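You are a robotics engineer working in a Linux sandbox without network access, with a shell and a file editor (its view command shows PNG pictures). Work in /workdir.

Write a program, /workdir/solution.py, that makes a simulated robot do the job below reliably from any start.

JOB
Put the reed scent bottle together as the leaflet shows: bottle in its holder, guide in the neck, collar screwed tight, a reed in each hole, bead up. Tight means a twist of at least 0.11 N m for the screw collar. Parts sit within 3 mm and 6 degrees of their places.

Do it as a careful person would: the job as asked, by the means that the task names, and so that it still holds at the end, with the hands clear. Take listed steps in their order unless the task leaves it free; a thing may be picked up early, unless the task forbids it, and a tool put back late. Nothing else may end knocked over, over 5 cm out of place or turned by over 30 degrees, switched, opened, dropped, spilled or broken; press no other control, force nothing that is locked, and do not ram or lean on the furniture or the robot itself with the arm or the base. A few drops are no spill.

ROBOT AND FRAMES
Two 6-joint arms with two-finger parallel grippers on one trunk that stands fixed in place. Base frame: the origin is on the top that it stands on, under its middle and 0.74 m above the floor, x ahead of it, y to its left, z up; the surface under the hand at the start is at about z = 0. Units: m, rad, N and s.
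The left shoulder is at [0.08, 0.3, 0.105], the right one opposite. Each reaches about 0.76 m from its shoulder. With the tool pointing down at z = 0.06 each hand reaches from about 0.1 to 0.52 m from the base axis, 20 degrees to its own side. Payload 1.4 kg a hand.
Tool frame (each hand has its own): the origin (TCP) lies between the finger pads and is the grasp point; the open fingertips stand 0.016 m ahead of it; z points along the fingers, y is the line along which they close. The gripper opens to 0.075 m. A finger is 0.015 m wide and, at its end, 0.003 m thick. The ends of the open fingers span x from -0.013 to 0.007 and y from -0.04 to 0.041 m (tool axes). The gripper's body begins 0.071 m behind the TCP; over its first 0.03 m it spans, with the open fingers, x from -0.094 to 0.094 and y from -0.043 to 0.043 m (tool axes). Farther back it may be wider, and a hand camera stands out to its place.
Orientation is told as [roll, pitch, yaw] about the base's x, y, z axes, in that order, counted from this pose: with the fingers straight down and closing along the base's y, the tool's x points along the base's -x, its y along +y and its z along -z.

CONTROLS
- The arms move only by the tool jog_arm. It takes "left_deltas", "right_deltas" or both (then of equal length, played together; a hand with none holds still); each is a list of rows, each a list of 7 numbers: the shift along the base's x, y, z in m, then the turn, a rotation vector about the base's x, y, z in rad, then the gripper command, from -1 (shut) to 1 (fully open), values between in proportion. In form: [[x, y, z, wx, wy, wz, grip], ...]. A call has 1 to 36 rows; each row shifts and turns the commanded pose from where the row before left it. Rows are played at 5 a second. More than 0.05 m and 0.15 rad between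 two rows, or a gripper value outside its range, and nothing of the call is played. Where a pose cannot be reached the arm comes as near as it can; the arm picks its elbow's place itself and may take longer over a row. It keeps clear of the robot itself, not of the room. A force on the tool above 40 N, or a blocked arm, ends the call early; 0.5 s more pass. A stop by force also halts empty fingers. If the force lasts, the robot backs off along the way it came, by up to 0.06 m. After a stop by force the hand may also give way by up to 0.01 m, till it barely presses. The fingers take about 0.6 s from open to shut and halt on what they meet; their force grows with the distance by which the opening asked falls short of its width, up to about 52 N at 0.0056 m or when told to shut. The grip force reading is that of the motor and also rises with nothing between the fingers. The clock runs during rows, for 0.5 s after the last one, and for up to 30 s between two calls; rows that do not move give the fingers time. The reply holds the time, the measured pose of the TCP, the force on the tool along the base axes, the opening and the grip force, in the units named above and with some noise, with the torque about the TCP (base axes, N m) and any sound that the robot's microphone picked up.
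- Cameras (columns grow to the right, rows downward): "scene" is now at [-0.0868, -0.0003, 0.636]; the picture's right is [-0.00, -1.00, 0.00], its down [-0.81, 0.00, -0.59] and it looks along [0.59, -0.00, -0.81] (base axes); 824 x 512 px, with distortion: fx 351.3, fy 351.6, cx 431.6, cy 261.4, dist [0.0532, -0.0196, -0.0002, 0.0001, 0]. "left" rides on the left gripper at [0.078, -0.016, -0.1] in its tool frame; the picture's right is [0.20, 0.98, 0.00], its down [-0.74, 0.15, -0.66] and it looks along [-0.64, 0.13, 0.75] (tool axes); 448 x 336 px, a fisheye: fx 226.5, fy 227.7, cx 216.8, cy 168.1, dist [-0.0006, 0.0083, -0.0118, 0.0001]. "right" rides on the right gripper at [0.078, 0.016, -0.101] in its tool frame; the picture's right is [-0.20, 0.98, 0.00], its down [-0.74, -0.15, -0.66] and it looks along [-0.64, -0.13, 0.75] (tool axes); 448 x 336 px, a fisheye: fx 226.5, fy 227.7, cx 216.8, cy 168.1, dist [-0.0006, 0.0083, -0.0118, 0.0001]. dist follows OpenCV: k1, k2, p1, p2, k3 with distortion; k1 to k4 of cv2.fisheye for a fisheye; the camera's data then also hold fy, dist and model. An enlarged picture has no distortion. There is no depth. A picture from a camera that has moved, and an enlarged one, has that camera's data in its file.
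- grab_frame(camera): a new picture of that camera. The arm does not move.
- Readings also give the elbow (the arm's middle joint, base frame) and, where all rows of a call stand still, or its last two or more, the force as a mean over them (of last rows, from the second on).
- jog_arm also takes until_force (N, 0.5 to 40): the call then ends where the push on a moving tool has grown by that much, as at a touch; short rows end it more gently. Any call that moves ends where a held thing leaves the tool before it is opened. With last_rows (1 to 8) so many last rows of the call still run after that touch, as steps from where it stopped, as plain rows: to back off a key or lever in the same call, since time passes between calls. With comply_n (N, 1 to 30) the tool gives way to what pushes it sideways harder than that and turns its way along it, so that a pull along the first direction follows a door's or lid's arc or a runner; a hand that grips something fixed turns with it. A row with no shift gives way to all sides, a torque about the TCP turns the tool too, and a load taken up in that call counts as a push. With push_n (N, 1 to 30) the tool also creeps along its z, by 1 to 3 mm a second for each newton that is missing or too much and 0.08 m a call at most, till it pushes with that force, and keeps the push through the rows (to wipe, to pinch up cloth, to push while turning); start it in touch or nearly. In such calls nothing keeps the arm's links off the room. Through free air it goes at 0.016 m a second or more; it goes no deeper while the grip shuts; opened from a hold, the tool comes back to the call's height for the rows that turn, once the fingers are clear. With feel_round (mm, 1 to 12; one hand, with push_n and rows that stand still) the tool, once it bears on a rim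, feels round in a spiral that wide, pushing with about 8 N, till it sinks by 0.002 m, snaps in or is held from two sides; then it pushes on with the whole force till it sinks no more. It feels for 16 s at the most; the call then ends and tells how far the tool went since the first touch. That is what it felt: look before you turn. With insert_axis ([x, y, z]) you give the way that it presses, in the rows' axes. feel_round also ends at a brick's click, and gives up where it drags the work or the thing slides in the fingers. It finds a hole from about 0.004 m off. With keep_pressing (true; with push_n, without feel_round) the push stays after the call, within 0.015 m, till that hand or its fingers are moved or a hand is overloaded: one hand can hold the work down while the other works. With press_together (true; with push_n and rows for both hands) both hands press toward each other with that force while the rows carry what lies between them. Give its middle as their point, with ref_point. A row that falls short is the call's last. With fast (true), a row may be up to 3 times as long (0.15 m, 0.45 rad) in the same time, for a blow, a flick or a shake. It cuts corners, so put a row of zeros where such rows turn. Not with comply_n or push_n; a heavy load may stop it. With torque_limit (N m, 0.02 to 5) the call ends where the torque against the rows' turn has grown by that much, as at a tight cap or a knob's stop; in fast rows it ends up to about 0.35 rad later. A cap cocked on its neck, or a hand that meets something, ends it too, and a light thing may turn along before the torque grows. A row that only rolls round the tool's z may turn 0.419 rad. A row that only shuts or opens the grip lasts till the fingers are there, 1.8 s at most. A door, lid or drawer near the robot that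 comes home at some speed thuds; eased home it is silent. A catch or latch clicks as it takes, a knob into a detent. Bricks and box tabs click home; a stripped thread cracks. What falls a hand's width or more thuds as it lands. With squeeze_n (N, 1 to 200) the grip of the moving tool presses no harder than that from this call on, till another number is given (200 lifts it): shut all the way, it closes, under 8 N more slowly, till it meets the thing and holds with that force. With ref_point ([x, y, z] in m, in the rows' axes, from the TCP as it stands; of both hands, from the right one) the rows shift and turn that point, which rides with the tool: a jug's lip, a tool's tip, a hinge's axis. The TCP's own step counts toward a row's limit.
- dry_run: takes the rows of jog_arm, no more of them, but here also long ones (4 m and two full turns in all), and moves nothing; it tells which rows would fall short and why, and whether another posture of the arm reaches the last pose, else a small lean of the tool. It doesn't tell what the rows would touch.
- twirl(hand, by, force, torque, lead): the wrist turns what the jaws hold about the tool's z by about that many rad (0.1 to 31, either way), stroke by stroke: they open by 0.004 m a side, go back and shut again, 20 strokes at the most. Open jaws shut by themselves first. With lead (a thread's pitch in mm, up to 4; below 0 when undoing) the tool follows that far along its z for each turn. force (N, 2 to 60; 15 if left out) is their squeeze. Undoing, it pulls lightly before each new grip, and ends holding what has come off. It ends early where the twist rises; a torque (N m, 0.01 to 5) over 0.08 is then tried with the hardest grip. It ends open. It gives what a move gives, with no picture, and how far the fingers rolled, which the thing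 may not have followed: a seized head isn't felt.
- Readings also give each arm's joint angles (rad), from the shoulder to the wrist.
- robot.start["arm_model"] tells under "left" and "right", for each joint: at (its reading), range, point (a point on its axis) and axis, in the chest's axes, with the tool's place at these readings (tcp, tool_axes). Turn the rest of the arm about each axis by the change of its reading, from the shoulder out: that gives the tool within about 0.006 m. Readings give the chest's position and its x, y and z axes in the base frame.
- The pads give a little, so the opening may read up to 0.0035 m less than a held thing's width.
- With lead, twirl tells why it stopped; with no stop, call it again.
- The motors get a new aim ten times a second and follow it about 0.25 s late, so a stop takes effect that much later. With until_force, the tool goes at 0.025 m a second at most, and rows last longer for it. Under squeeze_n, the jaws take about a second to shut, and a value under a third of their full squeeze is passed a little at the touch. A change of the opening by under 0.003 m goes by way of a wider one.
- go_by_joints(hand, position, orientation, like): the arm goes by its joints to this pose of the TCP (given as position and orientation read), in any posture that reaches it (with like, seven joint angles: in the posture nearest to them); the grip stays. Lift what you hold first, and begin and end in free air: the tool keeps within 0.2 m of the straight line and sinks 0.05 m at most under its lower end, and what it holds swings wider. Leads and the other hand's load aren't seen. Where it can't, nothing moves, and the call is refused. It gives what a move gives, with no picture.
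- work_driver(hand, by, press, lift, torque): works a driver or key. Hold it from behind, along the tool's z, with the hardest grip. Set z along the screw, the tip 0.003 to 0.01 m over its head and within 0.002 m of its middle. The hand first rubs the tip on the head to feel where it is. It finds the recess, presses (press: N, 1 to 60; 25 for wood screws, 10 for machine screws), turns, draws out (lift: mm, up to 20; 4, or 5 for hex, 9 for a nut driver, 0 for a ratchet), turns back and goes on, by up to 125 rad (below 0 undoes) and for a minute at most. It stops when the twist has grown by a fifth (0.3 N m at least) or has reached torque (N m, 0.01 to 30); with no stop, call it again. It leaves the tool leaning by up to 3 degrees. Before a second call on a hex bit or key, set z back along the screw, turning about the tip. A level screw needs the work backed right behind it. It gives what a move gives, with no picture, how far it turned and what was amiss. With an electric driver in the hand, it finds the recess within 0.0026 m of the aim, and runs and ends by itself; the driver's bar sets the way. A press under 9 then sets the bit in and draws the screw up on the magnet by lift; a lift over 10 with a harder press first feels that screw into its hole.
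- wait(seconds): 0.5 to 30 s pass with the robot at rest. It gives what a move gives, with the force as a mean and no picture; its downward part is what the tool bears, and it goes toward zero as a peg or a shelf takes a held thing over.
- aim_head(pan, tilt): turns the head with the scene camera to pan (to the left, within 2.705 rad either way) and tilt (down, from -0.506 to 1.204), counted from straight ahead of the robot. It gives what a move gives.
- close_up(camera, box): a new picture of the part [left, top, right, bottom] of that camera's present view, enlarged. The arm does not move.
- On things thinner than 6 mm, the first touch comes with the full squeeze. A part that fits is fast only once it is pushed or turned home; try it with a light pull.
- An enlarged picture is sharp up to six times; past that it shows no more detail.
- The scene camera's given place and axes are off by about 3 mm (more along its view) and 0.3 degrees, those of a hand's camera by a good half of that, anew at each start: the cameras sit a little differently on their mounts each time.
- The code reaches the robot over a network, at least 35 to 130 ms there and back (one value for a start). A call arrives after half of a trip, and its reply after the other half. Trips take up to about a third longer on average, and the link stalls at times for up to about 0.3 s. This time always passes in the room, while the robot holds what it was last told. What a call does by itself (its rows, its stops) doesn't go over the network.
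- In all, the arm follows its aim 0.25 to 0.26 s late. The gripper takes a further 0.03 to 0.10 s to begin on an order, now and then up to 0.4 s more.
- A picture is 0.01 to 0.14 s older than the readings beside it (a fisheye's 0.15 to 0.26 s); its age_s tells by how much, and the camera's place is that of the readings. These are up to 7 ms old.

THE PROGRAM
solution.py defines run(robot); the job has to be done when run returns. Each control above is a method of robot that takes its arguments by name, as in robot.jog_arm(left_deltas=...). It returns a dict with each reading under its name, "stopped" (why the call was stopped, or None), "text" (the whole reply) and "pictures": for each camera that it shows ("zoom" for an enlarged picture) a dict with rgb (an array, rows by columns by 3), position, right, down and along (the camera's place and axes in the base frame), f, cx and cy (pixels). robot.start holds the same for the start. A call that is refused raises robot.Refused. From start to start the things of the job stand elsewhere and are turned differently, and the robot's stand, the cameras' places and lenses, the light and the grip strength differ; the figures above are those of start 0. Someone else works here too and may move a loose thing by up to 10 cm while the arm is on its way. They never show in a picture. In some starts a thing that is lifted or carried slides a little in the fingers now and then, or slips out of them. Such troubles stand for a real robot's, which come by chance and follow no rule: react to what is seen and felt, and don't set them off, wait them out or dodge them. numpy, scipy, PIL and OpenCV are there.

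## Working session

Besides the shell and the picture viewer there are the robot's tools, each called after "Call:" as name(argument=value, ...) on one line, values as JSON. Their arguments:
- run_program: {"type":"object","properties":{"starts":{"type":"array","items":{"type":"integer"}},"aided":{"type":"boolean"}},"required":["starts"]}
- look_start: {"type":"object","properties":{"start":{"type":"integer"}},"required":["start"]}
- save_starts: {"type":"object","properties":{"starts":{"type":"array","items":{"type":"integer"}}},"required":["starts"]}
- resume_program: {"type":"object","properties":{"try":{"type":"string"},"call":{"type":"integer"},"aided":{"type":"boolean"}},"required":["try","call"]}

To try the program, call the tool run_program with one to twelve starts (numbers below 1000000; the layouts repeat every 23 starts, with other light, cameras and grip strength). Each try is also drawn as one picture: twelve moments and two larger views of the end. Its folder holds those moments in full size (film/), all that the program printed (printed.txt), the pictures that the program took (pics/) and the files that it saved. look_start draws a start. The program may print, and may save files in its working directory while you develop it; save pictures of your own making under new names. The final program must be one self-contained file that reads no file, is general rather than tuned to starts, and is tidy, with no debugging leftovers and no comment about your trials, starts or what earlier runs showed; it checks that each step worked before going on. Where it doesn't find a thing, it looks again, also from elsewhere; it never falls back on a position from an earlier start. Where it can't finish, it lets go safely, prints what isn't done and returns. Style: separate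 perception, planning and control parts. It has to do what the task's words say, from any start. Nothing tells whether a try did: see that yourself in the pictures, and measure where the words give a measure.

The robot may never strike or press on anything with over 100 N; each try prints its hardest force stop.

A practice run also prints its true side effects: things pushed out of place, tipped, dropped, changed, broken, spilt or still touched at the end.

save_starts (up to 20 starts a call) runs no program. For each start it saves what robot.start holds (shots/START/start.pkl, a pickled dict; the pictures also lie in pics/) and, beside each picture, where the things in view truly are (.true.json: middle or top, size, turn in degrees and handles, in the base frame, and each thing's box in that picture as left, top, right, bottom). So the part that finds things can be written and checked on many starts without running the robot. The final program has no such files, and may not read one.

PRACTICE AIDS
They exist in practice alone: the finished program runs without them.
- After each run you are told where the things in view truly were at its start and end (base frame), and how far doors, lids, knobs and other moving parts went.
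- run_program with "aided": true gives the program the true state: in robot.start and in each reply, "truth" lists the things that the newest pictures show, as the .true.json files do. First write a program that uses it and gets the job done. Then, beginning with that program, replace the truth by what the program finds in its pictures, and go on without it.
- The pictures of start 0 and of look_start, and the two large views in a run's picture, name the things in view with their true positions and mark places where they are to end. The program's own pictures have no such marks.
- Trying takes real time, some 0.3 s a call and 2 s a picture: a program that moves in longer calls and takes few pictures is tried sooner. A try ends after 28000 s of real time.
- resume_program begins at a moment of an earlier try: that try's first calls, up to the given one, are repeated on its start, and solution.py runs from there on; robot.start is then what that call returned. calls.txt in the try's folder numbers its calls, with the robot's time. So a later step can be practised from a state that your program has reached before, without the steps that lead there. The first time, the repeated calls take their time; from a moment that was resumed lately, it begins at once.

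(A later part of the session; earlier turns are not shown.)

```bash
cd /workdir && cat src/b_perception.py
```

```text
# =============================================================================
# Perception
# =============================================================================

class View:
    """A picture with its camera; colours are counted from those of the table."""

    def __init__(self, picture, table=None):
        self.rgb = np.asarray(picture['rgb'])
        self.size = np.array(self.rgb.shape[1::-1])
        left, _, right = np.linalg.svd(np.c_[picture['right'], picture['down'], picture['along']])
        self.pose = pose(picture['position'], left @ right)
        self.focal = np.array([picture['f'], picture.get('fy', picture['f'])])
        self.centre = np.array([picture['cx'], picture['cy']]) - 0.5
        self.dist = np.array(picture.get('dist', np.zeros(5)), float)
        self.fisheye = picture.get('model') == 'fisheye'
        self.hidden = np.zeros(self.rgb.shape[:2], np.uint8)
        self._gradients = {}

        self.smooth = (cv2.GaussianBlur(self.rgb.astype(np.float32), (0, 0), 0.6) + 6) / 255
        red, green, blue = np.log(self.smooth).transpose(2, 0, 1)
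        colours = np.dstack([np.log(255 * self.smooth.mean(2)), red - green, green - blue])
        self.table = self._table_colour(colours) if table is None else table
        colours -= self.table
        colours[..., 1:] = cv2.GaussianBlur(colours[..., 1:], (0, 0), 0.7)
        self.channels = np.dstack([colours, np.clip(colours[..., 1:], 0.0, 0.13).sum(2)])

    @staticmethod
    def _table_colour(colours):
        flat = colours[::3, ::3].reshape(-1, 3)
        flat = flat[flat[:, 0] > np.percentile(flat[:, 0], 20)]
        return np.median(flat[flat[:, 1] < np.percentile(flat[:, 1], 5) + 0.08], axis=0)

    @property
    def eye(self):
        return self.pose[:3, 3]

    def project(self, points):
        local, k = apply(inv(self.pose), points), self.dist
        across = np.linalg.norm(local[..., :2], axis=-1, keepdims=True) + 1e-12
        if self.fisheye:
            r = np.arctan2(across, local[..., 2:])
            r = r * np.polyval([k[3], k[2], k[1], k[0], 1], r * r)
        else:
            r = across / np.maximum(local[..., 2:], 1e-3)
            r = r * np.polyval([k[1], k[0], 1], np.minimum(r * r, 2.5))
        return local[..., :2] / across * r * self.focal + self.centre

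    def rays(self, pixels):
        matrix = np.array([[self.focal[0], 0, self.centre[0]], [0, self.focal[1], self.centre[1]], [0, 0, 1]])
        undistort = cv2.fisheye.undistortPoints if self.fisheye else cv2.undistortPoints
        flat = undistort(np.asarray(pixels, float).reshape(-1, 1, 2), matrix, self.dist).reshape(-1, 2)
        return unit(np.c_[flat, np.ones(len(flat))] @ self.pose[:3, :3].T)

    def at_height(self, pixels, z):
        rays = self.rays(pixels)
        return self.eye + rays * (z - self.eye[2]) / np.minimum(rays[:, 2:], -1e-3)

    def slopes(self, points):
        """Pixels moved per metre along each base axis, as an n x 2 x 3 array."""
        return np.stack([self.project(points + 1e-5 * axis) - self.project(points) for axis in (X, Y, Z)], -1) / 1e-5

    def scale(self, point):
        return np.sqrt(np.prod(np.linalg.svd(self.slopes(point), compute_uv=False)))

    def sample(self, pixels, raw=False):
        grid = np.float32(pixels).reshape(len(pixels), -1, 2)
        values = cv2.remap(self.smooth if raw else self.channels, grid[..., 0], grid[..., 1], cv2.INTER_CUBIC,
                           borderMode=cv2.BORDER_REPLICATE)
        return values.reshape(*pixels.shape[:-1], -1)

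    def gradient(self, contrast, cell):
        """The slopes along columns and rows of a mix of the channels, shrunk to cells of some pixels."""
        if (contrast, cell) not in self._gradients:
            columns, rows = self.size // cell
            mix = self.channels[:rows * cell, :columns * cell] @ np.float32(contrast)
            mix = cv2.GaussianBlur(cv2.resize(mix, (columns, rows), interpolation=cv2.INTER_AREA), (0, 0), 0.8)
            self._gradients[contrast, cell] = np.array(np.gradient(mix)[::-1])
        return self._gradients[contrast, cell]

    def hide(self, parts):
        """Marks where the picture shows the robot, given as convex groups of balls."""
        ways = np.array([[np.cos(angle), np.sin(angle)] for angle in np.arange(10) * np.pi / 5])
        for balls in parts:
            sights = balls[:, :3] - self.eye
            balls = balls[sights @ self.pose[:3, 2] > np.maximum(balls[:, 3], 0.3 * np.linalg.norm(sights, axis=1))]
            if len(balls):
                sights = unit(balls[:, :3] - self.eye)
                right = unit(np.cross(self.pose[:3, 1], sights))
                around = np.einsum('wa,abk->bwk', ways, np.array([right, np.cross(sights, right)]))
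                outline = self.project(balls[:, None, :3] + (balls[:, None, 3:] + 0.0005) * around).reshape(-1, 2)
                cv2.fillConvexPoly(self.hidden, cv2.convexHull(np.int32(outline.clip(-9000, 9000))), 1)
        return self

    def shows(self, points, others=()):
        """Which points lie in the picture, hidden neither by the robot nor by other things."""
        pixels = self.project(points)
        shown = np.all((pixels > 3) & (pixels < self.size - 4), axis=1)
        shown[shown] = self.hidden[tuple(np.int32(pixels[shown].round()).T[::-1])] == 0
        ways = unit(self.eye - points)
        for other in others:
            size = np.hypot(other.shape.reach, other.shape.height / 2)
            along = ((other.middle - points) * ways).sum(1)
            near = shown & (np.linalg.norm(points + along[:, None] * ways - other.middle, axis=1) < size)
            depths = np.maximum(along[near, None] + np.arange(-size, size, 0.002), 0.003)
            shown[near] = other.distance(points[near, None] + depths[..., None] * ways[near, None]).min(1) > 0.0007
        return shown


@dataclass
class Edges:
    """Points on edges, in their thing's frame, with the way along and out of each."""
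    points: np.ndarray
    along: np.ndarray
    outward: np.ndarray
    contrast: np.ndarray

    def __getitem__(self, keep):
        return Edges(self.points[keep], self.along[keep], self.outward[keep], self.contrast[keep])

    @staticmethod
    def of(points, along, outward, contrast):
        return Edges(points, *(np.broadcast_to(part, (len(points), np.shape(part)[-1]))
                               for part in (along, outward, contrast)))

    @staticmethod
    def joined(parts):
        return Edges(*(np.vstack(column) for column in zip(*(vars(part).values() for part in parts))))

    def moved(self, matrix):
        turn = matrix[:3, :3].T
        return Edges(apply(matrix, self.points), self.along @ turn, self.outward @ turn, self.contrast)


def ring_edges(ring, step):
    if ring.half_x == ring.half_y == 0:
        angles = np.linspace(0, 2 * np.pi, max(12, int(2 * np.pi * ring.radius / step)), endpoint=False)
        outward = np.array([heading(angle) for angle in angles])
        points = ring.radius * outward
    else:
        sides = [(normal, normal * (depth + ring.radius) + np.cross(Z, normal) * offset)
                 for normal, depth, half in ((X, ring.half_x, ring.half_y), (-X, ring.half_x, ring.half_y),
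                                             (Y, ring.half_y, ring.half_x), (-Y, ring.half_y, ring.half_x))
                 for offset in np.arange(step / 2 - half, half, step)]
        outward, points = np.array(sides).transpose(1, 0, 2)
    return Edges.of(points + [*ring.centre, ring.z], np.cross(Z, outward), outward, ring.contrast)


def side_edges(prism, contrast, eye, step):
    """The two upright lines along which a prism's side turns away from the eye."""
    lines = []
    for turn in (1, -1):
        corners = np.array([[i * prism.half_x, j * prism.half_y, 0] for i in (1, -1) for j in (1, -1)])
        ways = (eye - corners) * [1, 1, 0]
        offsets = np.arccos(np.clip(prism.radius / np.linalg.norm(ways, axis=1), 0, 1))
        normals = np.array([heading(azimuth(way) + turn * offset) for way, offset in zip(ways, offsets)])
        k = np.argmax((corners * normals).sum(1))
        heights = np.arange(prism.bottom + min(step, 0.002), prism.top - 0.001, step)
        lines.append(Edges.of(corners[k] + prism.radius * normals[k] + heights[:, None] * Z, Z, normals[k], contrast))
    return lines


def shape_edges(shape, eye):
    """The edges of a shape that show from a point given in its frame."""
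    step = np.clip(shape.reach / 12, 0.0016, 0.012)
    depths = np.geomspace(0.0004, 2 * shape.reach + shape.height, 36)

    def is_free(points, both_ways):
        steps = np.r_[-depths, 0, depths] if both_ways else depths
        return shape.distance(points[:, None] + steps[:, None] * unit(eye - points)[:, None]).min(1) > 0

    found = []
    for prism, contrast in zip(shape.prisms, shape.outlines):
        if contrast is None:
            continue
        rims = [ring_edges(Ring(prism.radius, z, contrast, 'all', prism.half_x, prism.half_y), step)
                for z in (prism.bottom, prism.top)]
        edges = Edges.joined(rims + side_edges(prism, contrast, eye, step))
        across = unit(np.cross(edges.along, eye - edges.points))
        ahead, behind = (is_free(edges.points + sign * 0.00025 * across, True) for sign in (1, -1))
        edges.outward = np.where(ahead[:, None], across, -across)
        found.append(edges[ahead != behind])
    for ring in shape.rings:
        edges = ring_edges(ring, step)
        way = unit(eye - edges.points)
        facing = (edges.outward * way).sum(1)
        keep = {'all': facing < 2, 'near': facing > 0.15, 'far': facing < -0.05}[ring.side] & (way[:, 2] > 0.2)
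        keep &= facing < way[:, 2] if ring.sunken else is_free(edges.points + 0.0003 * (edges.outward + Z), False)
        found.append(edges[keep])
    return Edges.joined(found)


def edges_in_view(view, things, others=()):
    """The edges of some things that a view should show, in the base frame."""
    parts = []
    for thing in things:
        edges = shape_edges(thing.shape, apply(inv(thing.pose), view.eye)).moved(thing.pose)
        hiding = [other for other in (*things, *others) if other is not thing]
        parts.append(edges[view.shows(edges.points, hiding)])
    return Edges.joined(parts)


def inward_normals(view, edges):
    slopes = view.slopes(edges.points)
    normals = unit(np.einsum('nij,nj->ni', slopes, edges.along))[:, ::-1] * [1, -1]
    return normals * -np.sign(np.einsum('nij,nj,ni->n', slopes, edges.outward, normals))[:, None]


def best_shift(view, edges, covariance):
    """The shift in the picture, likely under a 2 x 2 covariance, at which the edges match best.

    Gives it with its score and with the size in pixels of the cells that were searched.
    """
    stride = max(1, len(edges.points) // 130)
    edges = edges[::stride]
    pixels, normals = view.project(edges.points), inward_normals(view, edges)
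    cell = int(np.clip(np.ptp(pixels, axis=0).max() / 70, 1, 4))
    span = int(min(3.3 * np.sqrt(np.linalg.eigvalsh(covariance).max()) / cell, 70)) + 2
    slopes = {}
    score = np.zeros((2 * span + 1, 2 * span + 1), np.float32)
    for (u, v), normal, contrast in zip(np.int32((pixels + 0.5) // cell), np.float32(normals), map(tuple, edges.contrast)):
        if contrast not in slopes:
            slopes[contrast] = np.pad(view.gradient(contrast, cell), ((0, 0), (span, span + 1), (span, span + 1)))
        if 0 <= u <= view.size[0] // cell and 0 <= v <= view.size[1] // cell:
            gu, gv = slopes[contrast][:, v:v + 2 * span + 1, u:u + 2 * span + 1]
            across, along = normal[0] * gu + normal[1] * gv, normal[1] * gu - normal[0] * gv
            score += np.clip(across - 0.7 * np.abs(along), 0, 0.06)
    score /= 0.06 * len(pixels)
    shifts = cell * np.dstack(np.meshgrid(*[np.arange(-span, span + 1)] * 2))
    score -= 0.008 * ((shifts @ np.linalg.inv(covariance + cell ** 2 * np.eye(2))) * shifts).sum(2)
    return shifts.reshape(-1, 2)[score.argmax()], score.max(), cell


def nearest_edges(view, edges, width, raw=False):
    """For each edge point: its inward normal, and the offset and strength of the step found along it.

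    A raw step is any change of the pixel values; it tells less about the thing, but places the edge without bias.
    """
    pixels, normals = view.project(edges.points), inward_normals(view, edges)
    offsets = np.arange(-width - 2, width + 2.01, 0.5)
    sideways = np.array([-1.0, 0, 1])[:, None] * (normals[:, ::-1] * [1, -1])[:, None, None]
    profile = view.sample(pixels[:, None, None] + offsets[:, None, None] * normals[:, None, None] + sideways, raw).mean(2)
    steps, offsets = profile[:, 5:] - profile[:, :-5], offsets[:-5] + 1.25
    steps = 1.5 * np.linalg.norm(steps, axis=2) if raw else np.einsum('ntc,nc->nt', steps, edges.contrast)
    inner = steps[:, 1:-1]
    peaks = np.where((inner >= steps[:, :-2]) & (inner >= steps[:, 2:]), np.maximum(inner, 0), 0)
    k = np.argmax(np.sqrt(peaks) * np.exp(-0.5 * (offsets[1:-1] / width) ** 2), axis=1)
    rows = np.arange(len(k))
    before, peak, after = steps[rows, k], steps[rows, k + 1], steps[rows, k + 2]
    fine = np.clip(0.5 * (before - after) / np.minimum(before - 2 * peak + after, -1e-9), -1, 1)
    return normals, offsets[k + 1] + 0.5 * fine, peaks[rows, k]


@dataclass
class Fit:
    """How things have to be moved, as a twist about a centre, to match the pictures."""
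    twist: np.ndarray
    centre: np.ndarray
    covariance: np.ndarray
    found: int          # edge points that matched
    quality: float      # their share of those that should show

    def moved(self, matrix):
        return twisted(matrix, self.twist, self.centre)


FEWEST_EDGES = 12
FAINTEST_EDGE = 0.035
NO_FIT = Fit(np.zeros(6), np.zeros(3), np.eye(6), 0, 0.0)


def twist_slopes(view, points, centre):
    """Pixels moved per unit of a twist about a centre, as an n x 2 x 6 array."""
    slopes = view.slopes(points)
    return np.concatenate([slopes, np.cross((points - centre)[:, None], slopes)], axis=2)


def edge_noise(view, point):
    return np.hypot(0.25, 0.0001 * view.scale(point))


def matches(view, edges):
    """Which edge points have a step of the right kind close by."""
    tolerance = 3.3 * edge_noise(view, edges.points.mean(0))
    _, offsets, strengths = nearest_edges(view, edges, np.ceil(tolerance) + 1)
    return (strengths > FAINTEST_EDGE) & (np.abs(offsets) < tolerance)


def fit_edges(views, edges_of, centre, prior, search=True):
    """Moves a rigid set of edges onto those of the pictures.

    edges_of(view, step) gives the edges that show after a rigid step.
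    """
    twist, cell = np.zeros(6), 1
    step_of = lambda: twisted(np.eye(4), twist, centre)
    if search:
        rows, shifts = [], []
        for view in views:
            edges = edges_of(view, step_of())
            if len(edges.points) < FEWEST_EDGES:
                return NO_FIT
            rows.append(twist_slopes(view, edges.points, centre).mean(0))
            shift, _, cell = best_shift(view, edges, rows[-1] @ prior @ rows[-1].T)
            shifts.append(shift)
        rows, shifts = np.vstack(rows), np.concatenate(shifts)
        twist = prior @ rows.T @ np.linalg.solve(rows @ prior @ rows.T + 0.25 * np.eye(len(rows)), shifts)

    firmness = np.linalg.inv(prior)
    for stage, width in enumerate((2.5 * cell + 1, 2.5 * cell + 1, 1.5 * cell + 1, cell + 1.5, 2.5, 2.0, 2.0)):
        if stage in (0, 2, 4):
            shown = [edges_of(view, step_of()).moved(inv(step_of())) for view in views]
            if min(len(edges.points) for edges in shown) < FEWEST_EDGES:
                return NO_FIT
        rows, offsets, found, noise = [], [], [], []
        for view, edges in zip(views, shown):
            edges = edges.moved(step_of())
            normals, offset, strength = nearest_edges(view, edges, width, raw=stage > 3)
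            rows.append(np.einsum('ni,nij->nj', normals, twist_slopes(view, edges.points, centre + twist[:3])))
            offsets.append(offset)
            found.append(strength > FAINTEST_EDGE)
            noise.append(np.full(len(offset), edge_noise(view, centre)))
        rows, offsets, found, noise = map(np.concatenate, (rows, offsets, found, noise))
        change, tolerance = np.zeros(6), np.maximum(2 * noise, 0.35 * width)
        for _ in range(6):
            misses = offsets - rows @ change
            weights = found / (1 + (misses / tolerance) ** 2) ** 2 / (2.5 * noise) ** 2
            information = rows.T @ (weights[:, None] * rows)
            change = np.linalg.solve(information + firmness, rows.T @ (weights * offsets) - firmness @ twist)
        twist = twist + change
    found = np.concatenate([matches(view, edges.moved(step_of())) for view, edges in zip(views, shown)])
    return Fit(twist, centre, np.linalg.inv(information + firmness), found.sum(), found.mean())


def fit_things(views, things, prior, others=(), search=True):
    """Fits things that are fixed to each other; the twist is about the first one's middle."""
    def edges_of(view, step):
        return edges_in_view(view, [Thing(thing.shape, step @ thing.pose) for thing in things], others)
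    return fit_edges(views, edges_of, things[0].middle, prior, search)


def fit_any_yaw(view, thing, prior, others=()):
    """Fits a thing of unknown yaw. Gives it as found, and the fit."""
    slopes = twist_slopes(view, thing.middle[None], thing.middle)[0]
    tries = []
    for yaw in np.linspace(0, thing.shape.period, max(1, int(thing.shape.period / 0.13)), endpoint=False):
        turned = Thing(thing.shape, thing.pose @ upright(np.zeros(3), yaw))
        edges = edges_in_view(view, [turned], others)
        if len(edges.points) >= FEWEST_EDGES:
            tries.append((best_shift(view, edges, slopes @ prior @ slopes.T)[1], yaw, turned))
    fits = [(turned, fit_things([view], [turned], prior, others)) for _, _, turned in sorted(tries)[-2:]]
    turned, fit = max(fits, key=lambda pair: pair[1].found, default=(thing, NO_FIT))
    return Thing(thing.shape, fit.moved(turned.pose)), fit


def likeness(view, colour):
    """How much each pixel has a colour, from 0 to 1."""
    return np.exp(-0.5 * np.square((view.channels[..., :3] - colour) / [0.35, 0.06, 0.07]).sum(2))


def candidates(view, shape, leaflet, count=4):
    """Places where a blob of a thing's colour and size stands out from the table, the likeliest first."""
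    cell = 0.003
    grid = np.dstack([*np.meshgrid(np.arange(-0.08, 0.66, cell), np.arange(-0.62, 0.62, cell), indexing='ij')])
    grid = np.dstack([grid, np.full(grid.shape[:2], 0.7 * shape.height)])
    pixels = np.float32(view.project(grid))
    blocked = view.hidden.copy()
    if leaflet is not None:
        outline = view.project(apply(leaflet.pose, hull_points(LEAFLET)))
        cv2.fillConvexPoly(blocked, cv2.convexHull(np.int32(outline)), 1)
    like, table = (cv2.remap(np.float32(image), pixels[..., 0], pixels[..., 1], cv2.INTER_LINEAR) for image in (
        likeness(view, shape.colour) * (blocked == 0), np.abs(view.channels[..., 1]) < 0.1))
    size = max(shape.reach, shape.height / 2) / cell
    inner, outer = (cv2.GaussianBlur(like, (0, 0), factor * size) for factor in (0.5, 1.3))
    score = (inner - outer) * (0.15 + cv2.GaussianBlur(table, (0, 0), 1.3 * size))
    places = []
    for _ in range(count):
        i, j = np.unravel_index(score.argmax(), score.shape)
        if score[i, j] < 0.015:
            break
        places.append(grid[i, j] * [1, 1, 0])
        cv2.circle(score, (int(j), int(i)), int(1.5 * size), 0, -1)
    return places


def sightings(view, shape, leaflet, others):
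    """Where a view may show a thing standing on the table, the best match first."""
    found = []
    for place in candidates(view, shape, leaflet):
        thing, fit = fit_any_yaw(view, Thing(shape, upright(place)), spread(0.3 * shape.reach, 0.0005, 0.003, 0.1), others)
        whole = len(shape_edges(shape, apply(inv(thing.pose), view.eye)).points)
        if fit.quality > 0.4 and all(other.distance(thing.middle) > 0.005 for other in others):
            found.append((fit.found / whole, thing))
            if found[-1][0] > 0.6:
                break
    return [thing for share, thing in sorted(found, key=lambda pair: -pair[0]) if share > 0.25]


def finger_edges(opening):
    """Straight stretches of the fingers' outline as their own camera sees it, in the tool's frame."""
    stretches = (((0.0063, 0.0028, 0.0135), (0.0073, 0.0051, -0.004), Y, 9),
                 ((0.0073, 0.0065, -0.012), (0.0083, 0.0127, -0.030), Y, 7),
                 ((-0.0140, 0, 0.004), (-0.0252, 0, -0.012), -Y, 9),
                 ((0.0055, 0.0005, 0.016), (0.0055, 0.0015, 0.016), Z, 2))
    parts = []
    for mirror, (start, end, outward, count) in itertools.product(([1, 1, 1], [1, -1, 1]), stretches):
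        points = (np.linspace(start, end, count) + opening / 2 * Y) * mirror
        parts.append(Edges.of(points, unit(points[-1] - points[0]), outward * mirror, DARKER))
    return Edges.joined(parts)


def find_leaflet(view):
    """The leaning board whose foot and lower sides stand out best from the table, or None."""
    half = LEAFLET.prisms[0].half_y
    foot = np.linspace(-half, half, 24)[:, None] * Y
    sides = [sign * half * Y + np.linspace(0.01, 0.11, 6)[:, None] * Z for sign in (1, -1)]
    inward = np.vstack([np.tile(way, (count, 1)) for way, count in ((Z, 24), (-Y, 6), (Y, 6))])
    outline = np.vstack([foot, *sides])
    places = np.array([[x, y, 0] for x in np.arange(0.25, 0.68, 0.006) for y in np.arange(-0.45, 0.45, 0.012)])
    best = 0.4, None
    for yaw in np.arange(-0.6, 0.61, 0.04):
        turn = rot(yaw * Z) @ rot(LEAFLET_LEAN * Y)
        inside, outside = (view.sample(view.project(places[:, None] + (outline + depth * inward) @ turn.T))
                           for depth in (0.008, -0.014))
        score = np.mean((inside[..., 1] > 0.2) & (inside[..., 0] > 0.1) & (outside[..., 1] < 0.13), axis=1)
        if score.max() > best[0]:
            best = score.max(), Thing(LEAFLET, pose(places[score.argmax()], turn))
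    return best[1]


def reeds_in_rack(view, rack, others=()):
    """The reeds that stand in the rack, each leaning as its bead shows."""
    slots = [Thing(REED, upright(apply(rack.pose, [(k - (REED_COUNT - 1) / 2) * REED_PITCH, 0, RACK_FLOOR])))
             for k in range(REED_COUNT)]
    reeds = []
    for reed in slots:
        def edges_of(view, step):
            return edges_in_view(view, [Thing(REED, step @ reed.pose)], [rack, *others])
        fit = fit_edges([view], edges_of, reed.position + 0.025 * Z, spread(0.0008, 0.001, 0.022, 1e-4))
        if fit.quality > 0.45:
            reeds.append(Thing(REED, fit.moved(reed.pose)))
    return reeds
```

```bash
cd /workdir && cat src/c_planning.py src/d_control.py
```

```text
# =============================================================================
# Planning
# =============================================================================

# Each joint's place in the link before it, and its axis.
JOINT_PLACES = np.array([[0, 0, 0], [0.02, 0, 0], [0, 0, 0.264], [-0.06, 0, 0.245], [0, 0, 0.074], [0, 0, 0]])
JOINT_AXES = np.array([Z, Y, Y, Y, -X, -Z])
LOW = np.array([-2.58, -1.536, 0.035, -1.536, -1.536, -2.059])
HIGH = np.array([2.58, 2.059, 3.054, 1.536, 1.536, 2.059])
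TCP = np.array([0.044, 0, 0.1663])
WIDEST = 0.075


def balls_along(start, end, radius, count):
    return np.c_[np.linspace(start, end, count), np.full(count, radius)]


# The arm as convex groups of balls (x, y, z, radius), each with the link that carries it; 6 is the tool.
ARM_PARTS = (
    (0, balls_along([0, 0, -0.07], [0.015, 0, 0.0], 0.048, 3)),
    (1, balls_along([0, 0, 0.05], [0, 0, 0.22], 0.04, 5)),
    (2, balls_along([0, 0, 0], [-0.06, 0, 0.05], 0.052, 3)),
    (2, balls_along([-0.06, 0, 0.09], [-0.06, 0, 0.245], 0.04, 5)),
    (3, np.array([[0, 0, 0.037, 0.04], [0, 0, 0.074, 0.04], [-0.045, 0, 0.074, 0.04]])),
    (6, balls_along([-0.044, 0, -0.145], [-0.044, 0, -0.112], 0.035, 2)),
    (6, np.vstack([balls_along([-0.081, y, -0.085], [-0.001, y, -0.085], 0.015, 5) for y in (-0.029, 0, 0.029)])))
# A finger's sections: z, least and greatest x, thickness.
FINGER_SECTIONS = ((0.0135, -0.008, 0.007, 0.003), (0.006, -0.014, 0.008, 0.004), (-0.004, -0.021, 0.008, 0.005),
                   (-0.015, -0.030, 0.009, 0.007), (-0.028, -0.040, 0.010, 0.011), (-0.042, -0.052, 0.011, 0.015),
                   (-0.058, -0.075, 0.012, 0.020))


def finger_parts(opening):
    """The two fingers, each as a tip and a root."""
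    parts = []
    for sign in (1, -1):
        rows = []
        for z, least, greatest, thickness in FINGER_SECTIONS:
            radius, y = max(thickness / 2, 0.0025), sign * (opening + thickness) / 2
            count = 3 if z > -0.01 else 4
            rows.append(balls_along([least + radius, y, z], [greatest - radius, y, z], radius, count))
        parts += [np.vstack(rows[:4]), np.vstack(rows[3:])]
    return parts


class ArmModel:
    """Where an arm and its camera truly are at given joint readings.

    The errors are learnt from pictures by a Kalman filter: offsets of the joints, their bending under
    the arm's weight, their play, and twists of the arm's stand and of the camera on its mount.
    """
    OFFSET, BEND, PLAY, STAND, MOUNT = slice(0, 6), slice(6, 9), slice(9, 15), slice(15, 21), slice(21, 27)
    PLAY_SPREAD = np.array([0.003, 0.002, 0.003, 0.005, 0.005, 0.005])

    def __init__(self, sign):
        self.sign = sign
        self.base = np.array([0.06, 0.3 * sign, 0.105])
        self.mount = np.eye(4)
        self.errors = np.zeros(27)
        self.covariance = np.diag(np.square(np.r_[
            np.full(6, 0.025), 0.03, 0.06, 0.06, self.PLAY_SPREAD,
            0.006, 0.006, 0.002, 0.005, 0.005, 0.005, np.full(3, 0.002), np.full(3, 0.003)]))
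        self.last_seen = np.zeros(6)

    def frames(self, joints):
        """The poses of the links and the tool as read, for joint angles of shape (..., 6)."""
        joints = np.asarray(joints)
        steps = np.tile(np.eye(4), (*joints.shape, 1, 1))
        steps[..., :3, :3] = Rotation.from_rotvec(
            (joints[..., None] * JOINT_AXES).reshape(-1, 3)).as_matrix().reshape(*joints.shape, 3, 3)
        steps[..., :3, 3] = JOINT_PLACES
        frames = list(itertools.accumulate(np.moveaxis(steps, -3, 0), np.matmul, initial=pose(self.base)))[1:]
        return np.stack(frames + [frames[-1] @ pose(TCP)], axis=-3)

    def read_tool(self, joints):
        return self.frames(joints)[..., 6, :, :]

    def read_joints(self, tool):
        """The joint angles at which the tool is read to have a pose; not finite where it is out of reach."""
        wrist = apply(tool, -TCP) - self.base
        turn = azimuth(wrist)
        hand = rot(-turn * Z) @ tool[:3, :3] @ DOWN
        pitch = np.arctan2(hand[0, 2], hand[2, 2])
        out = np.hypot(*wrist[:2]) - JOINT_PLACES[1, 0] + JOINT_PLACES[4, 2] * np.sin(pitch)
        up = wrist[2] + JOINT_PLACES[4, 2] * np.cos(pitch)
        upper, fore = np.linalg.norm(JOINT_PLACES[2:4], axis=1)
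        cosine = (out ** 2 + up ** 2 - upper ** 2 - fore ** 2) / (2 * upper * fore)
        bend = np.arccos(cosine) if abs(cosine) < 1 else np.nan
        shoulder = np.arctan2(out, up) - np.arctan2(fore * np.sin(bend), upper + fore * np.cos(bend))
        elbow = bend + np.arctan2(-JOINT_PLACES[3, 0], JOINT_PLACES[3, 2])
        return np.array([turn, shoulder, elbow, pitch + np.pi - shoulder - elbow,
                         -np.arcsin(np.clip(hand[1, 2], -1, 1)), np.arctan2(hand[1, 0], hand[1, 1])])

    def true_frames(self, joints, errors=None):
        errors = self.errors if errors is None else errors
        frames = self.frames(joints)
        outward = np.einsum('...lk,...k->...l', frames[..., :3, 3], frames[..., 0, :3, 0])
        hand = (outward[..., 5:6] + outward[..., 6:]) / 2
        true = joints + errors[self.OFFSET] + errors[self.PLAY]
        true[..., 1:4] += errors[self.BEND] * (hand - outward[..., 1:4] - [0.3, 0.2, 0.0])
        return twisted(np.eye(4), errors[self.STAND], self.base) @ self.frames(true)

    def tool(self, joints):
        return self.true_frames(joints)[..., 6, :, :]

    def camera_in_tool(self, errors=None):
        errors = self.errors if errors is None else errors
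        return twisted(self.mount, errors[self.MOUNT], self.mount[:3, 3])

    def camera(self, joints, errors=None):
        return self.true_frames(joints, errors)[6] @ self.camera_in_tool(errors)

    def joints_for(self, tool, rounds=3):
        """The readings at which the tool truly has a pose, or None where the arm cannot take it."""
        joints = self.read_joints(tool)
        for _ in range(rounds):
            if np.isfinite(joints).all():
                joints = self.read_joints(tool @ inv(self.tool(joints)) @ self.read_tool(joints))
        return joints if leeway(joints) > 0.025 else None

    def _slopes(self, joints, centre):
        camera = self.camera(joints)
        return np.array([twist_between(camera, self.camera(joints, self.errors + step), centre)
                         for step in 1e-5 * np.eye(27)]).T / 1e-5

    def doubt(self, joints, centre):
        """The covariance of the camera's pose, as a twist about a centre."""
        kept = np.ones(27)
        kept[self.PLAY] = np.exp(-np.linalg.norm(joints - self.last_seen) / 0.4)
        self.last_seen = joints
        self.errors = self.errors * kept
        self.covariance = self.covariance * np.outer(kept, kept)
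        self.covariance[self.PLAY, self.PLAY] += np.diag(self.PLAY_SPREAD ** 2 * (1 - kept[self.PLAY] ** 2))
        slopes = self._slopes(joints, centre)
        return slopes @ self.covariance @ slopes.T

    def _learn(self, slopes, miss, before, after):
        """Takes in a fit that moved something by miss and shrank its covariance from before to after."""
        gain = self.covariance @ slopes.T @ np.linalg.inv(before)
        self.errors = self.errors + gain @ miss
        self.covariance = self.covariance - gain @ (before - after) @ gain.T

    def learn_camera(self, joints, fit, prior):
        """Takes in a fit of things that were seen from the camera, with the prior that it had."""
        self._learn(self._slopes(joints, fit.centre), -fit.twist, prior, fit.covariance + 0.002 * prior)

    def learn_mount(self, view, opening):
        """Finds the camera's place on the hand from the fingers in a view given in the tool's frame."""
        prior = np.diag(np.square([0.002] * 3 + [1e-5] * 3))
        fit = fit_edges([view], lambda _, step: finger_edges(opening).moved(step), np.zeros(3), prior)
        if fit.quality > 0.6:
            self._learn(np.eye(27)[self.MOUNT][:3], -fit.twist[:3], prior[:3, :3],
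                        fit.covariance[:3, :3] + 0.04 * prior[:3, :3])

    def parts(self, joints, opening, load=None):
        """The arm's groups of balls in the base frame, each of shape (..., n, 4); a held thing comes last."""
        camera = self.mount[:3, 3] + [0.008, 0, -0.008]
        in_tool = [balls_along([0.03, camera[1], -0.10], camera, 0.022, 3), *finger_parts(opening)]
        if load is not None:
            in_tool.append(np.pad(apply(load.pose, hull_points(load.shape)), ((0, 0), (0, 1))))
        frames = self.true_frames(np.asarray(joints))
        parts = []
        for link, balls in (*ARM_PARTS, *((6, balls) for balls in in_tool)):
            frame = frames[..., link, :3, :]
            centres = np.einsum('...ij,nj->...ni', frame[..., :3], balls[:, :3]) + frame[..., None, :, 3]
            parts.append(np.concatenate([centres, np.broadcast_to(balls[:, 3:], (*centres.shape[:-1], 1))], -1))
        return parts


def leeway(joints):
    """How far the joints are from their nearest stop."""
    return np.minimum(joints - LOW, HIGH - joints).min() if np.isfinite(joints).all() else -1.0


POLE = Thing(Shape('pole', (Prism(0.065, 0, 0.9),), (None,)), pose((-0.02, 0, 0)))
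ROOM_HALF_WIDTH = 0.66


class Space:
    """The room that an arm has to move in, with its fingers at an opening and perhaps with a load."""
    MARGIN = 0.03

    def __init__(self, model, things, other_arm, opening, load=None):
        self.model, self.things, self.opening, self.load = model, [POLE, *things], opening, load
        self.other_arm = np.vstack(other_arm[:7] + [part[::3] for part in other_arm[7:]])

    def clearance(self, joints):
        """The least distance to anything, for joint angles of shape (n, 6)."""
        parts = self.model.parts(joints, self.opening, self.load)
        balls, hand = np.concatenate(parts[1:], axis=1), np.concatenate(parts[5:], axis=1)
        gaps = [balls[..., 2], ROOM_HALF_WIDTH - np.abs(balls[..., 1])]
        gaps += [thing.distance(balls[..., :3]) for thing in self.things]
        gaps.append((cdist(balls[..., :3].reshape(-1, 3), self.other_arm[:, :3]) - self.other_arm[:, 3])
                    .min(1).reshape(balls.shape[:2]))
        own = np.concatenate([parts[0], parts[1][:, :3]], axis=1)[:, None]
        to_own = np.linalg.norm(hand[:, :, None, :3] - own[..., :3], axis=3) - own[..., 3] - hand[:, :, None, 3]
        return np.minimum((np.min(gaps, axis=0) - balls[..., 3]).min(1), to_own.min((1, 2)))

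    def cost(self, tools, least):
        """What speaks against taking these tool poses one after the other, and the joints at the first."""
        joints = [self.model.joints_for(tool, rounds=1) for tool in tools]
        if any(angles is None for angles in joints):
            return np.inf, None
        room, clearance = min(map(leeway, joints)), self.clearance(np.array(joints)).min()
        if room < 0.07 or clearance < least:
            return np.inf, None
        return (4 * max(0.25 - room, 0) + 60 * max(least + 0.02 - clearance, 0)
                + 0.3 * abs(joints[0][4]) + 0.1 * abs(joints[0][5])), joints[0]

    def _waypoints(self, start, goal):
        points = []
        tilts = (0.0,) if self.load is not None else (0.0, 0.5, 1.0)
        for joints in np.linspace(start, goal, 5):
            tool, outward = self.model.read_tool(joints), heading(joints[0])
            for lift, pull, tilt in itertools.product((0, 0.025, 0.06, 0.11, 0.18), (0, 0.06, 0.14, -0.07), tilts):
                twist = np.r_[lift * Z - pull * outward, tilt * np.cross(outward, Z)]
                points.append(self.model.read_joints(twisted(tool, twist, tool[:3, 3])))
        return np.array([start, goal] + [point for point in points if leeway(point) > 0.06])

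    def path(self, start, goal):
        """A clear way between two postures, as a list of postures; a load stays level."""
        ends = self.model.tool(np.array([start, goal]))
        at_ends = self.clearance(np.array([start, goal])) - 0.002
        leans = [lean_of(end @ self.load.pose) for end in ends] if self.load is not None else None

        def is_clear(joints):
            tools = self.model.tool(joints)
            away = np.linalg.norm(tools[:, None, :3, 3] - ends[:, :3, 3], axis=2)
            clear = self.clearance(joints) > np.minimum(self.MARGIN, (at_ends + 0.1 * away).min(1))
            if leans is not None:
                clear &= (tools @ self.load.pose)[:, 2, 2] > np.cos(max(leans) + 0.2)
            return clear

        def is_open(first, second):
            return is_clear(np.linspace(first, second, 3 + int(np.abs(second - first).max() / 0.035))).all()

        if is_open(start, goal):
            return [start, goal]
        points = self._waypoints(start, goal)
        points = points[np.r_[True, True, is_clear(points[2:])]]
        lengths = cdist(*[points * [1, 1, 0.8, 0.5, 0.5, 0.3]] * 2) + 0.15
        queue, came_from = [(0.0, 0.0, 0, 0)], {}
        for _ in range(1500):
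            if not queue:
                break
            _, so_far, node, before = heapq.heappop(queue)
            if node in came_from or (node and not is_open(points[before], points[node])):
                continue
            came_from[node] = before
            if node == 1:
                way = [1]
                while way[-1]:
                    way.append(came_from[way[-1]])
                return list(points[way[::-1]])
            for after in set(range(len(points))) - set(came_from):
                length = so_far + lengths[node, after]
                heapq.heappush(queue, (length + 2 * lengths[after, 1] * (after != 1), length, after, node))
        raise Trouble('there is no clear way for the arm')


# =============================================================================
# Control
# =============================================================================

class Camera:
    """Takes views with one camera; correction turns its given pose into the true one."""

    def __init__(self, robot, name):
        self.robot, self.name = robot, name
        self.lens = View(robot.start['pictures'][name])
        self.correction = np.eye(4)

    def _view(self, picture, table):
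        view = View(picture, table)
        view.pose = self.correction @ view.pose
        return view

    def wide(self):
        self.lens = self._view(self.robot.grab_frame(camera=self.name)['pictures'][self.name], None)
        return self.lens

    def close_up(self, points, margin):
        """An enlarged view of some points and a margin round them."""
        pixels = self.lens.project(points)
        margin = margin * self.lens.scale(points.mean(0))
        low, high = np.maximum(pixels.min(0) - margin, 0), np.minimum(pixels.max(0) + margin, self.lens.size)
        if np.any(high - low < 8):
            raise Trouble(f'the {self.name} camera does not face what it should show')
        reply = self.robot.close_up(camera=self.name, box=[int(value) for value in (*low, *high)])
        return self._view(reply['pictures']['zoom'], self.lens.table)


class Hand:
    """One arm with its gripper and its camera.

    Friction leaves each joint anywhere within a dead band round its aim, so a joint is aimed past
    its goal by half that band, and what is still missing after a move is added to its bias.
    """
    FRICTION = np.array([0.007, 0.017, 0.019, 0.022, 0.021, 0.013])
    ROWS = 36

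    def __init__(self, robot, side):
        self.robot, self.side = robot, side
        self.model = ArmModel(1 if side == 'left' else -1)
        self.camera = Camera(robot, side)
        self._read(robot.start)
        self.aim, self.bias, self.bearing = self.joints, np.zeros(6), np.zeros(6)
        self.friction = self.FRICTION.copy()
        self.aim_is_known = False
        self.command = 1.0
        self.load = None        # the held thing, in the tool's frame

        self.model.mount = self.camera.lens.pose = inv(self.model.read_tool(self.joints)) @ self.camera.lens.pose
        self.model.learn_mount(self.camera.lens, self.opening)

    def _read(self, reply):
        turn = Rotation.from_euler('xyz', reply[f'{self.side}_orientation']).as_matrix() @ DOWN
        self.joints = self.model.read_joints(pose(reply[f'{self.side}_position'], turn))
        self.opening = reply[f'{self.side}_grip_width']
        return reply

    @property
    def tool(self):
        return self.model.tool(self.joints)

    @property
    def held(self):
        return self.load.moved(self.tool)

    def parts(self):
        return self.model.parts(self.joints, self.opening)

    def close_up(self, points, margin):
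        self.camera.lens.pose = self.model.camera(self.joints)
        self.camera.correction = self.camera.lens.pose @ inv(self.model.read_tool(self.joints) @ self.model.mount)
        return self.camera.close_up(points, margin).hide(self.parts()[-4:])

    def _jog(self, rows, **options):
        for first in range(0, len(rows), self.ROWS):
            chunk = [[*map(float, row), float(self.command)] for row in rows[first:first + self.ROWS]]
            reply = self._read(self.robot.jog_arm(**{f'{self.side}_deltas': chunk}, **options))
            if reply['stopped']:
                self.lose_aim()
                raise Trouble(f'the {self.side} arm stopped: {reply["stopped"]}')

    def lose_aim(self):
        """Notes that the robot has set the arm's aim by itself."""
        self.aim, self.bias, self.bearing, self.aim_is_known = self.joints, np.zeros(6), np.zeros(6), False

    def regain_aim(self):
        """In free air, sets the arm's aim to where it stands."""
        if self.aim_is_known:
            return
        tool, sign, aim = self.model.read_tool(self.joints), self.model.sign, self.joints
        like = [-sign * aim[0], aim[1], 0, aim[2], aim[3], sign * aim[4] + np.pi / 2, sign * aim[5]]
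        try:
            self._read(self.robot.go_by_joints(
                hand=self.side, position=tool[:3, 3].tolist(), like=[float(angle) for angle in like],
                orientation=Rotation.from_matrix(tool[:3, :3] @ DOWN).as_euler('xyz').tolist()))
        except self.robot.Refused:
            return
        self.aim, self.bias, self.aim_is_known = aim, np.zeros(6), True
        self.bearing = np.clip((aim - self.joints) / self.friction, -1, 1)

    def _drive(self, postures, touching=False, rest=2):
        """Plays one row for each posture."""
        aims, at, before, bearing = [self.aim], self.joints, self.joints, self.bearing
        for posture in postures:
            moves = np.abs(posture - at) > 0.0004
            bearing, at = np.where(moves, np.sign(posture - at), bearing), np.where(moves, posture, at)
            aims.append(np.clip(at + self.bias + bearing * self.friction, LOW + 0.003, HIGH - 0.003))
        tools, rows = self.model.read_tool(np.array(aims)), []
        for start, end in zip(tools, tools[1:]):
            twist = twist_between(start, end, start[:3, 3])
            count = 1 + int(max(np.linalg.norm(twist[:3]) / 0.048, np.linalg.norm(twist[3:]) / 0.145))
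            rows += [twist / count] * count
        turned_back = bearing * self.bearing < -0.9
        self.aim, self.bearing = aims[-1], bearing
        self._jog(rows + [np.zeros(6)] * rest)
        if not touching:
            short = (at - self.joints) * bearing
            self.friction += np.where(turned_back & (np.abs(at - before) < 0.05), np.clip(0.3 * short, -0.003, 0.003), 0)
            self.friction = np.clip(self.friction, 0.5 * self.FRICTION, 1.6 * self.FRICTION)
            stuck = (short > 0.0007) & (np.abs(self.joints - before) < 0.0005) & ~turned_back
            self.bias = self.aim - self.joints - bearing * (self.friction - 0.001 * stuck)

    def follow(self, way, speed=0.16, touching=False, rest=2):
        """Moves through a list of postures, starting and ending gently."""
        way = np.array([self.joints, *way])
        places = self.model.read_tool(way)[:, :3, 3]
        lengths = np.maximum(np.linalg.norm(np.diff(places, axis=0), axis=1), 0.3 * np.abs(np.diff(way, axis=0)).max(1))
        along = np.r_[0, np.cumsum(lengths + 1e-9)]
        time = np.linspace(0, 1, 3 + int(6 * along[-1] / speed))[1:]
        share = time - 0.7 * np.sin(2 * np.pi * time) / (2 * np.pi) * np.abs(2 * time - 1)
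        self._drive(np.array([np.interp(share * along[-1], along, angles) for angles in way.T]).T, touching, rest)

    def line(self, tool):
        """The postures that take the tool straight to a pose."""
        start = self.tool
        twist = twist_between(start, tool, start[:3, 3])
        count = 1 + int(max(np.linalg.norm(twist[:3]) / 0.012, np.linalg.norm(twist[3:]) / 0.08))
        way = [self.model.joints_for(twisted(start, twist * k / count, start[:3, 3])) for k in range(1, count + 1)]
        if any(posture is None for posture in way):
            raise Trouble(f'the {self.side} arm cannot reach that far')
        return way

    def glide(self, tool, speed=0.06, touching=False):
        self.follow(self.line(tool), speed, touching)

    def settle(self, tool, point=np.zeros(3), within=0.0005, turn=0.012):
        """Corrects the pose till a point of the tool's frame is close enough to where it should be."""
        for _ in range(7):
            miss = twist_between(self.tool, tool, apply(self.tool, point))
            if np.linalg.norm(miss[:3]) < within and np.linalg.norm(miss[3:]) < turn:
                break
            self._drive(self.line(tool))
        return np.linalg.norm(apply(self.tool, point) - apply(tool, point))

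    def open_to(self, opening):
        self.command = np.clip(2 * opening / WIDEST - 1, -1, 1)
        self._jog([np.zeros(6)])

    def grip(self, force):
        self.command = -1.0
        self._jog([np.zeros(6)] * 2, squeeze_n=force)
```

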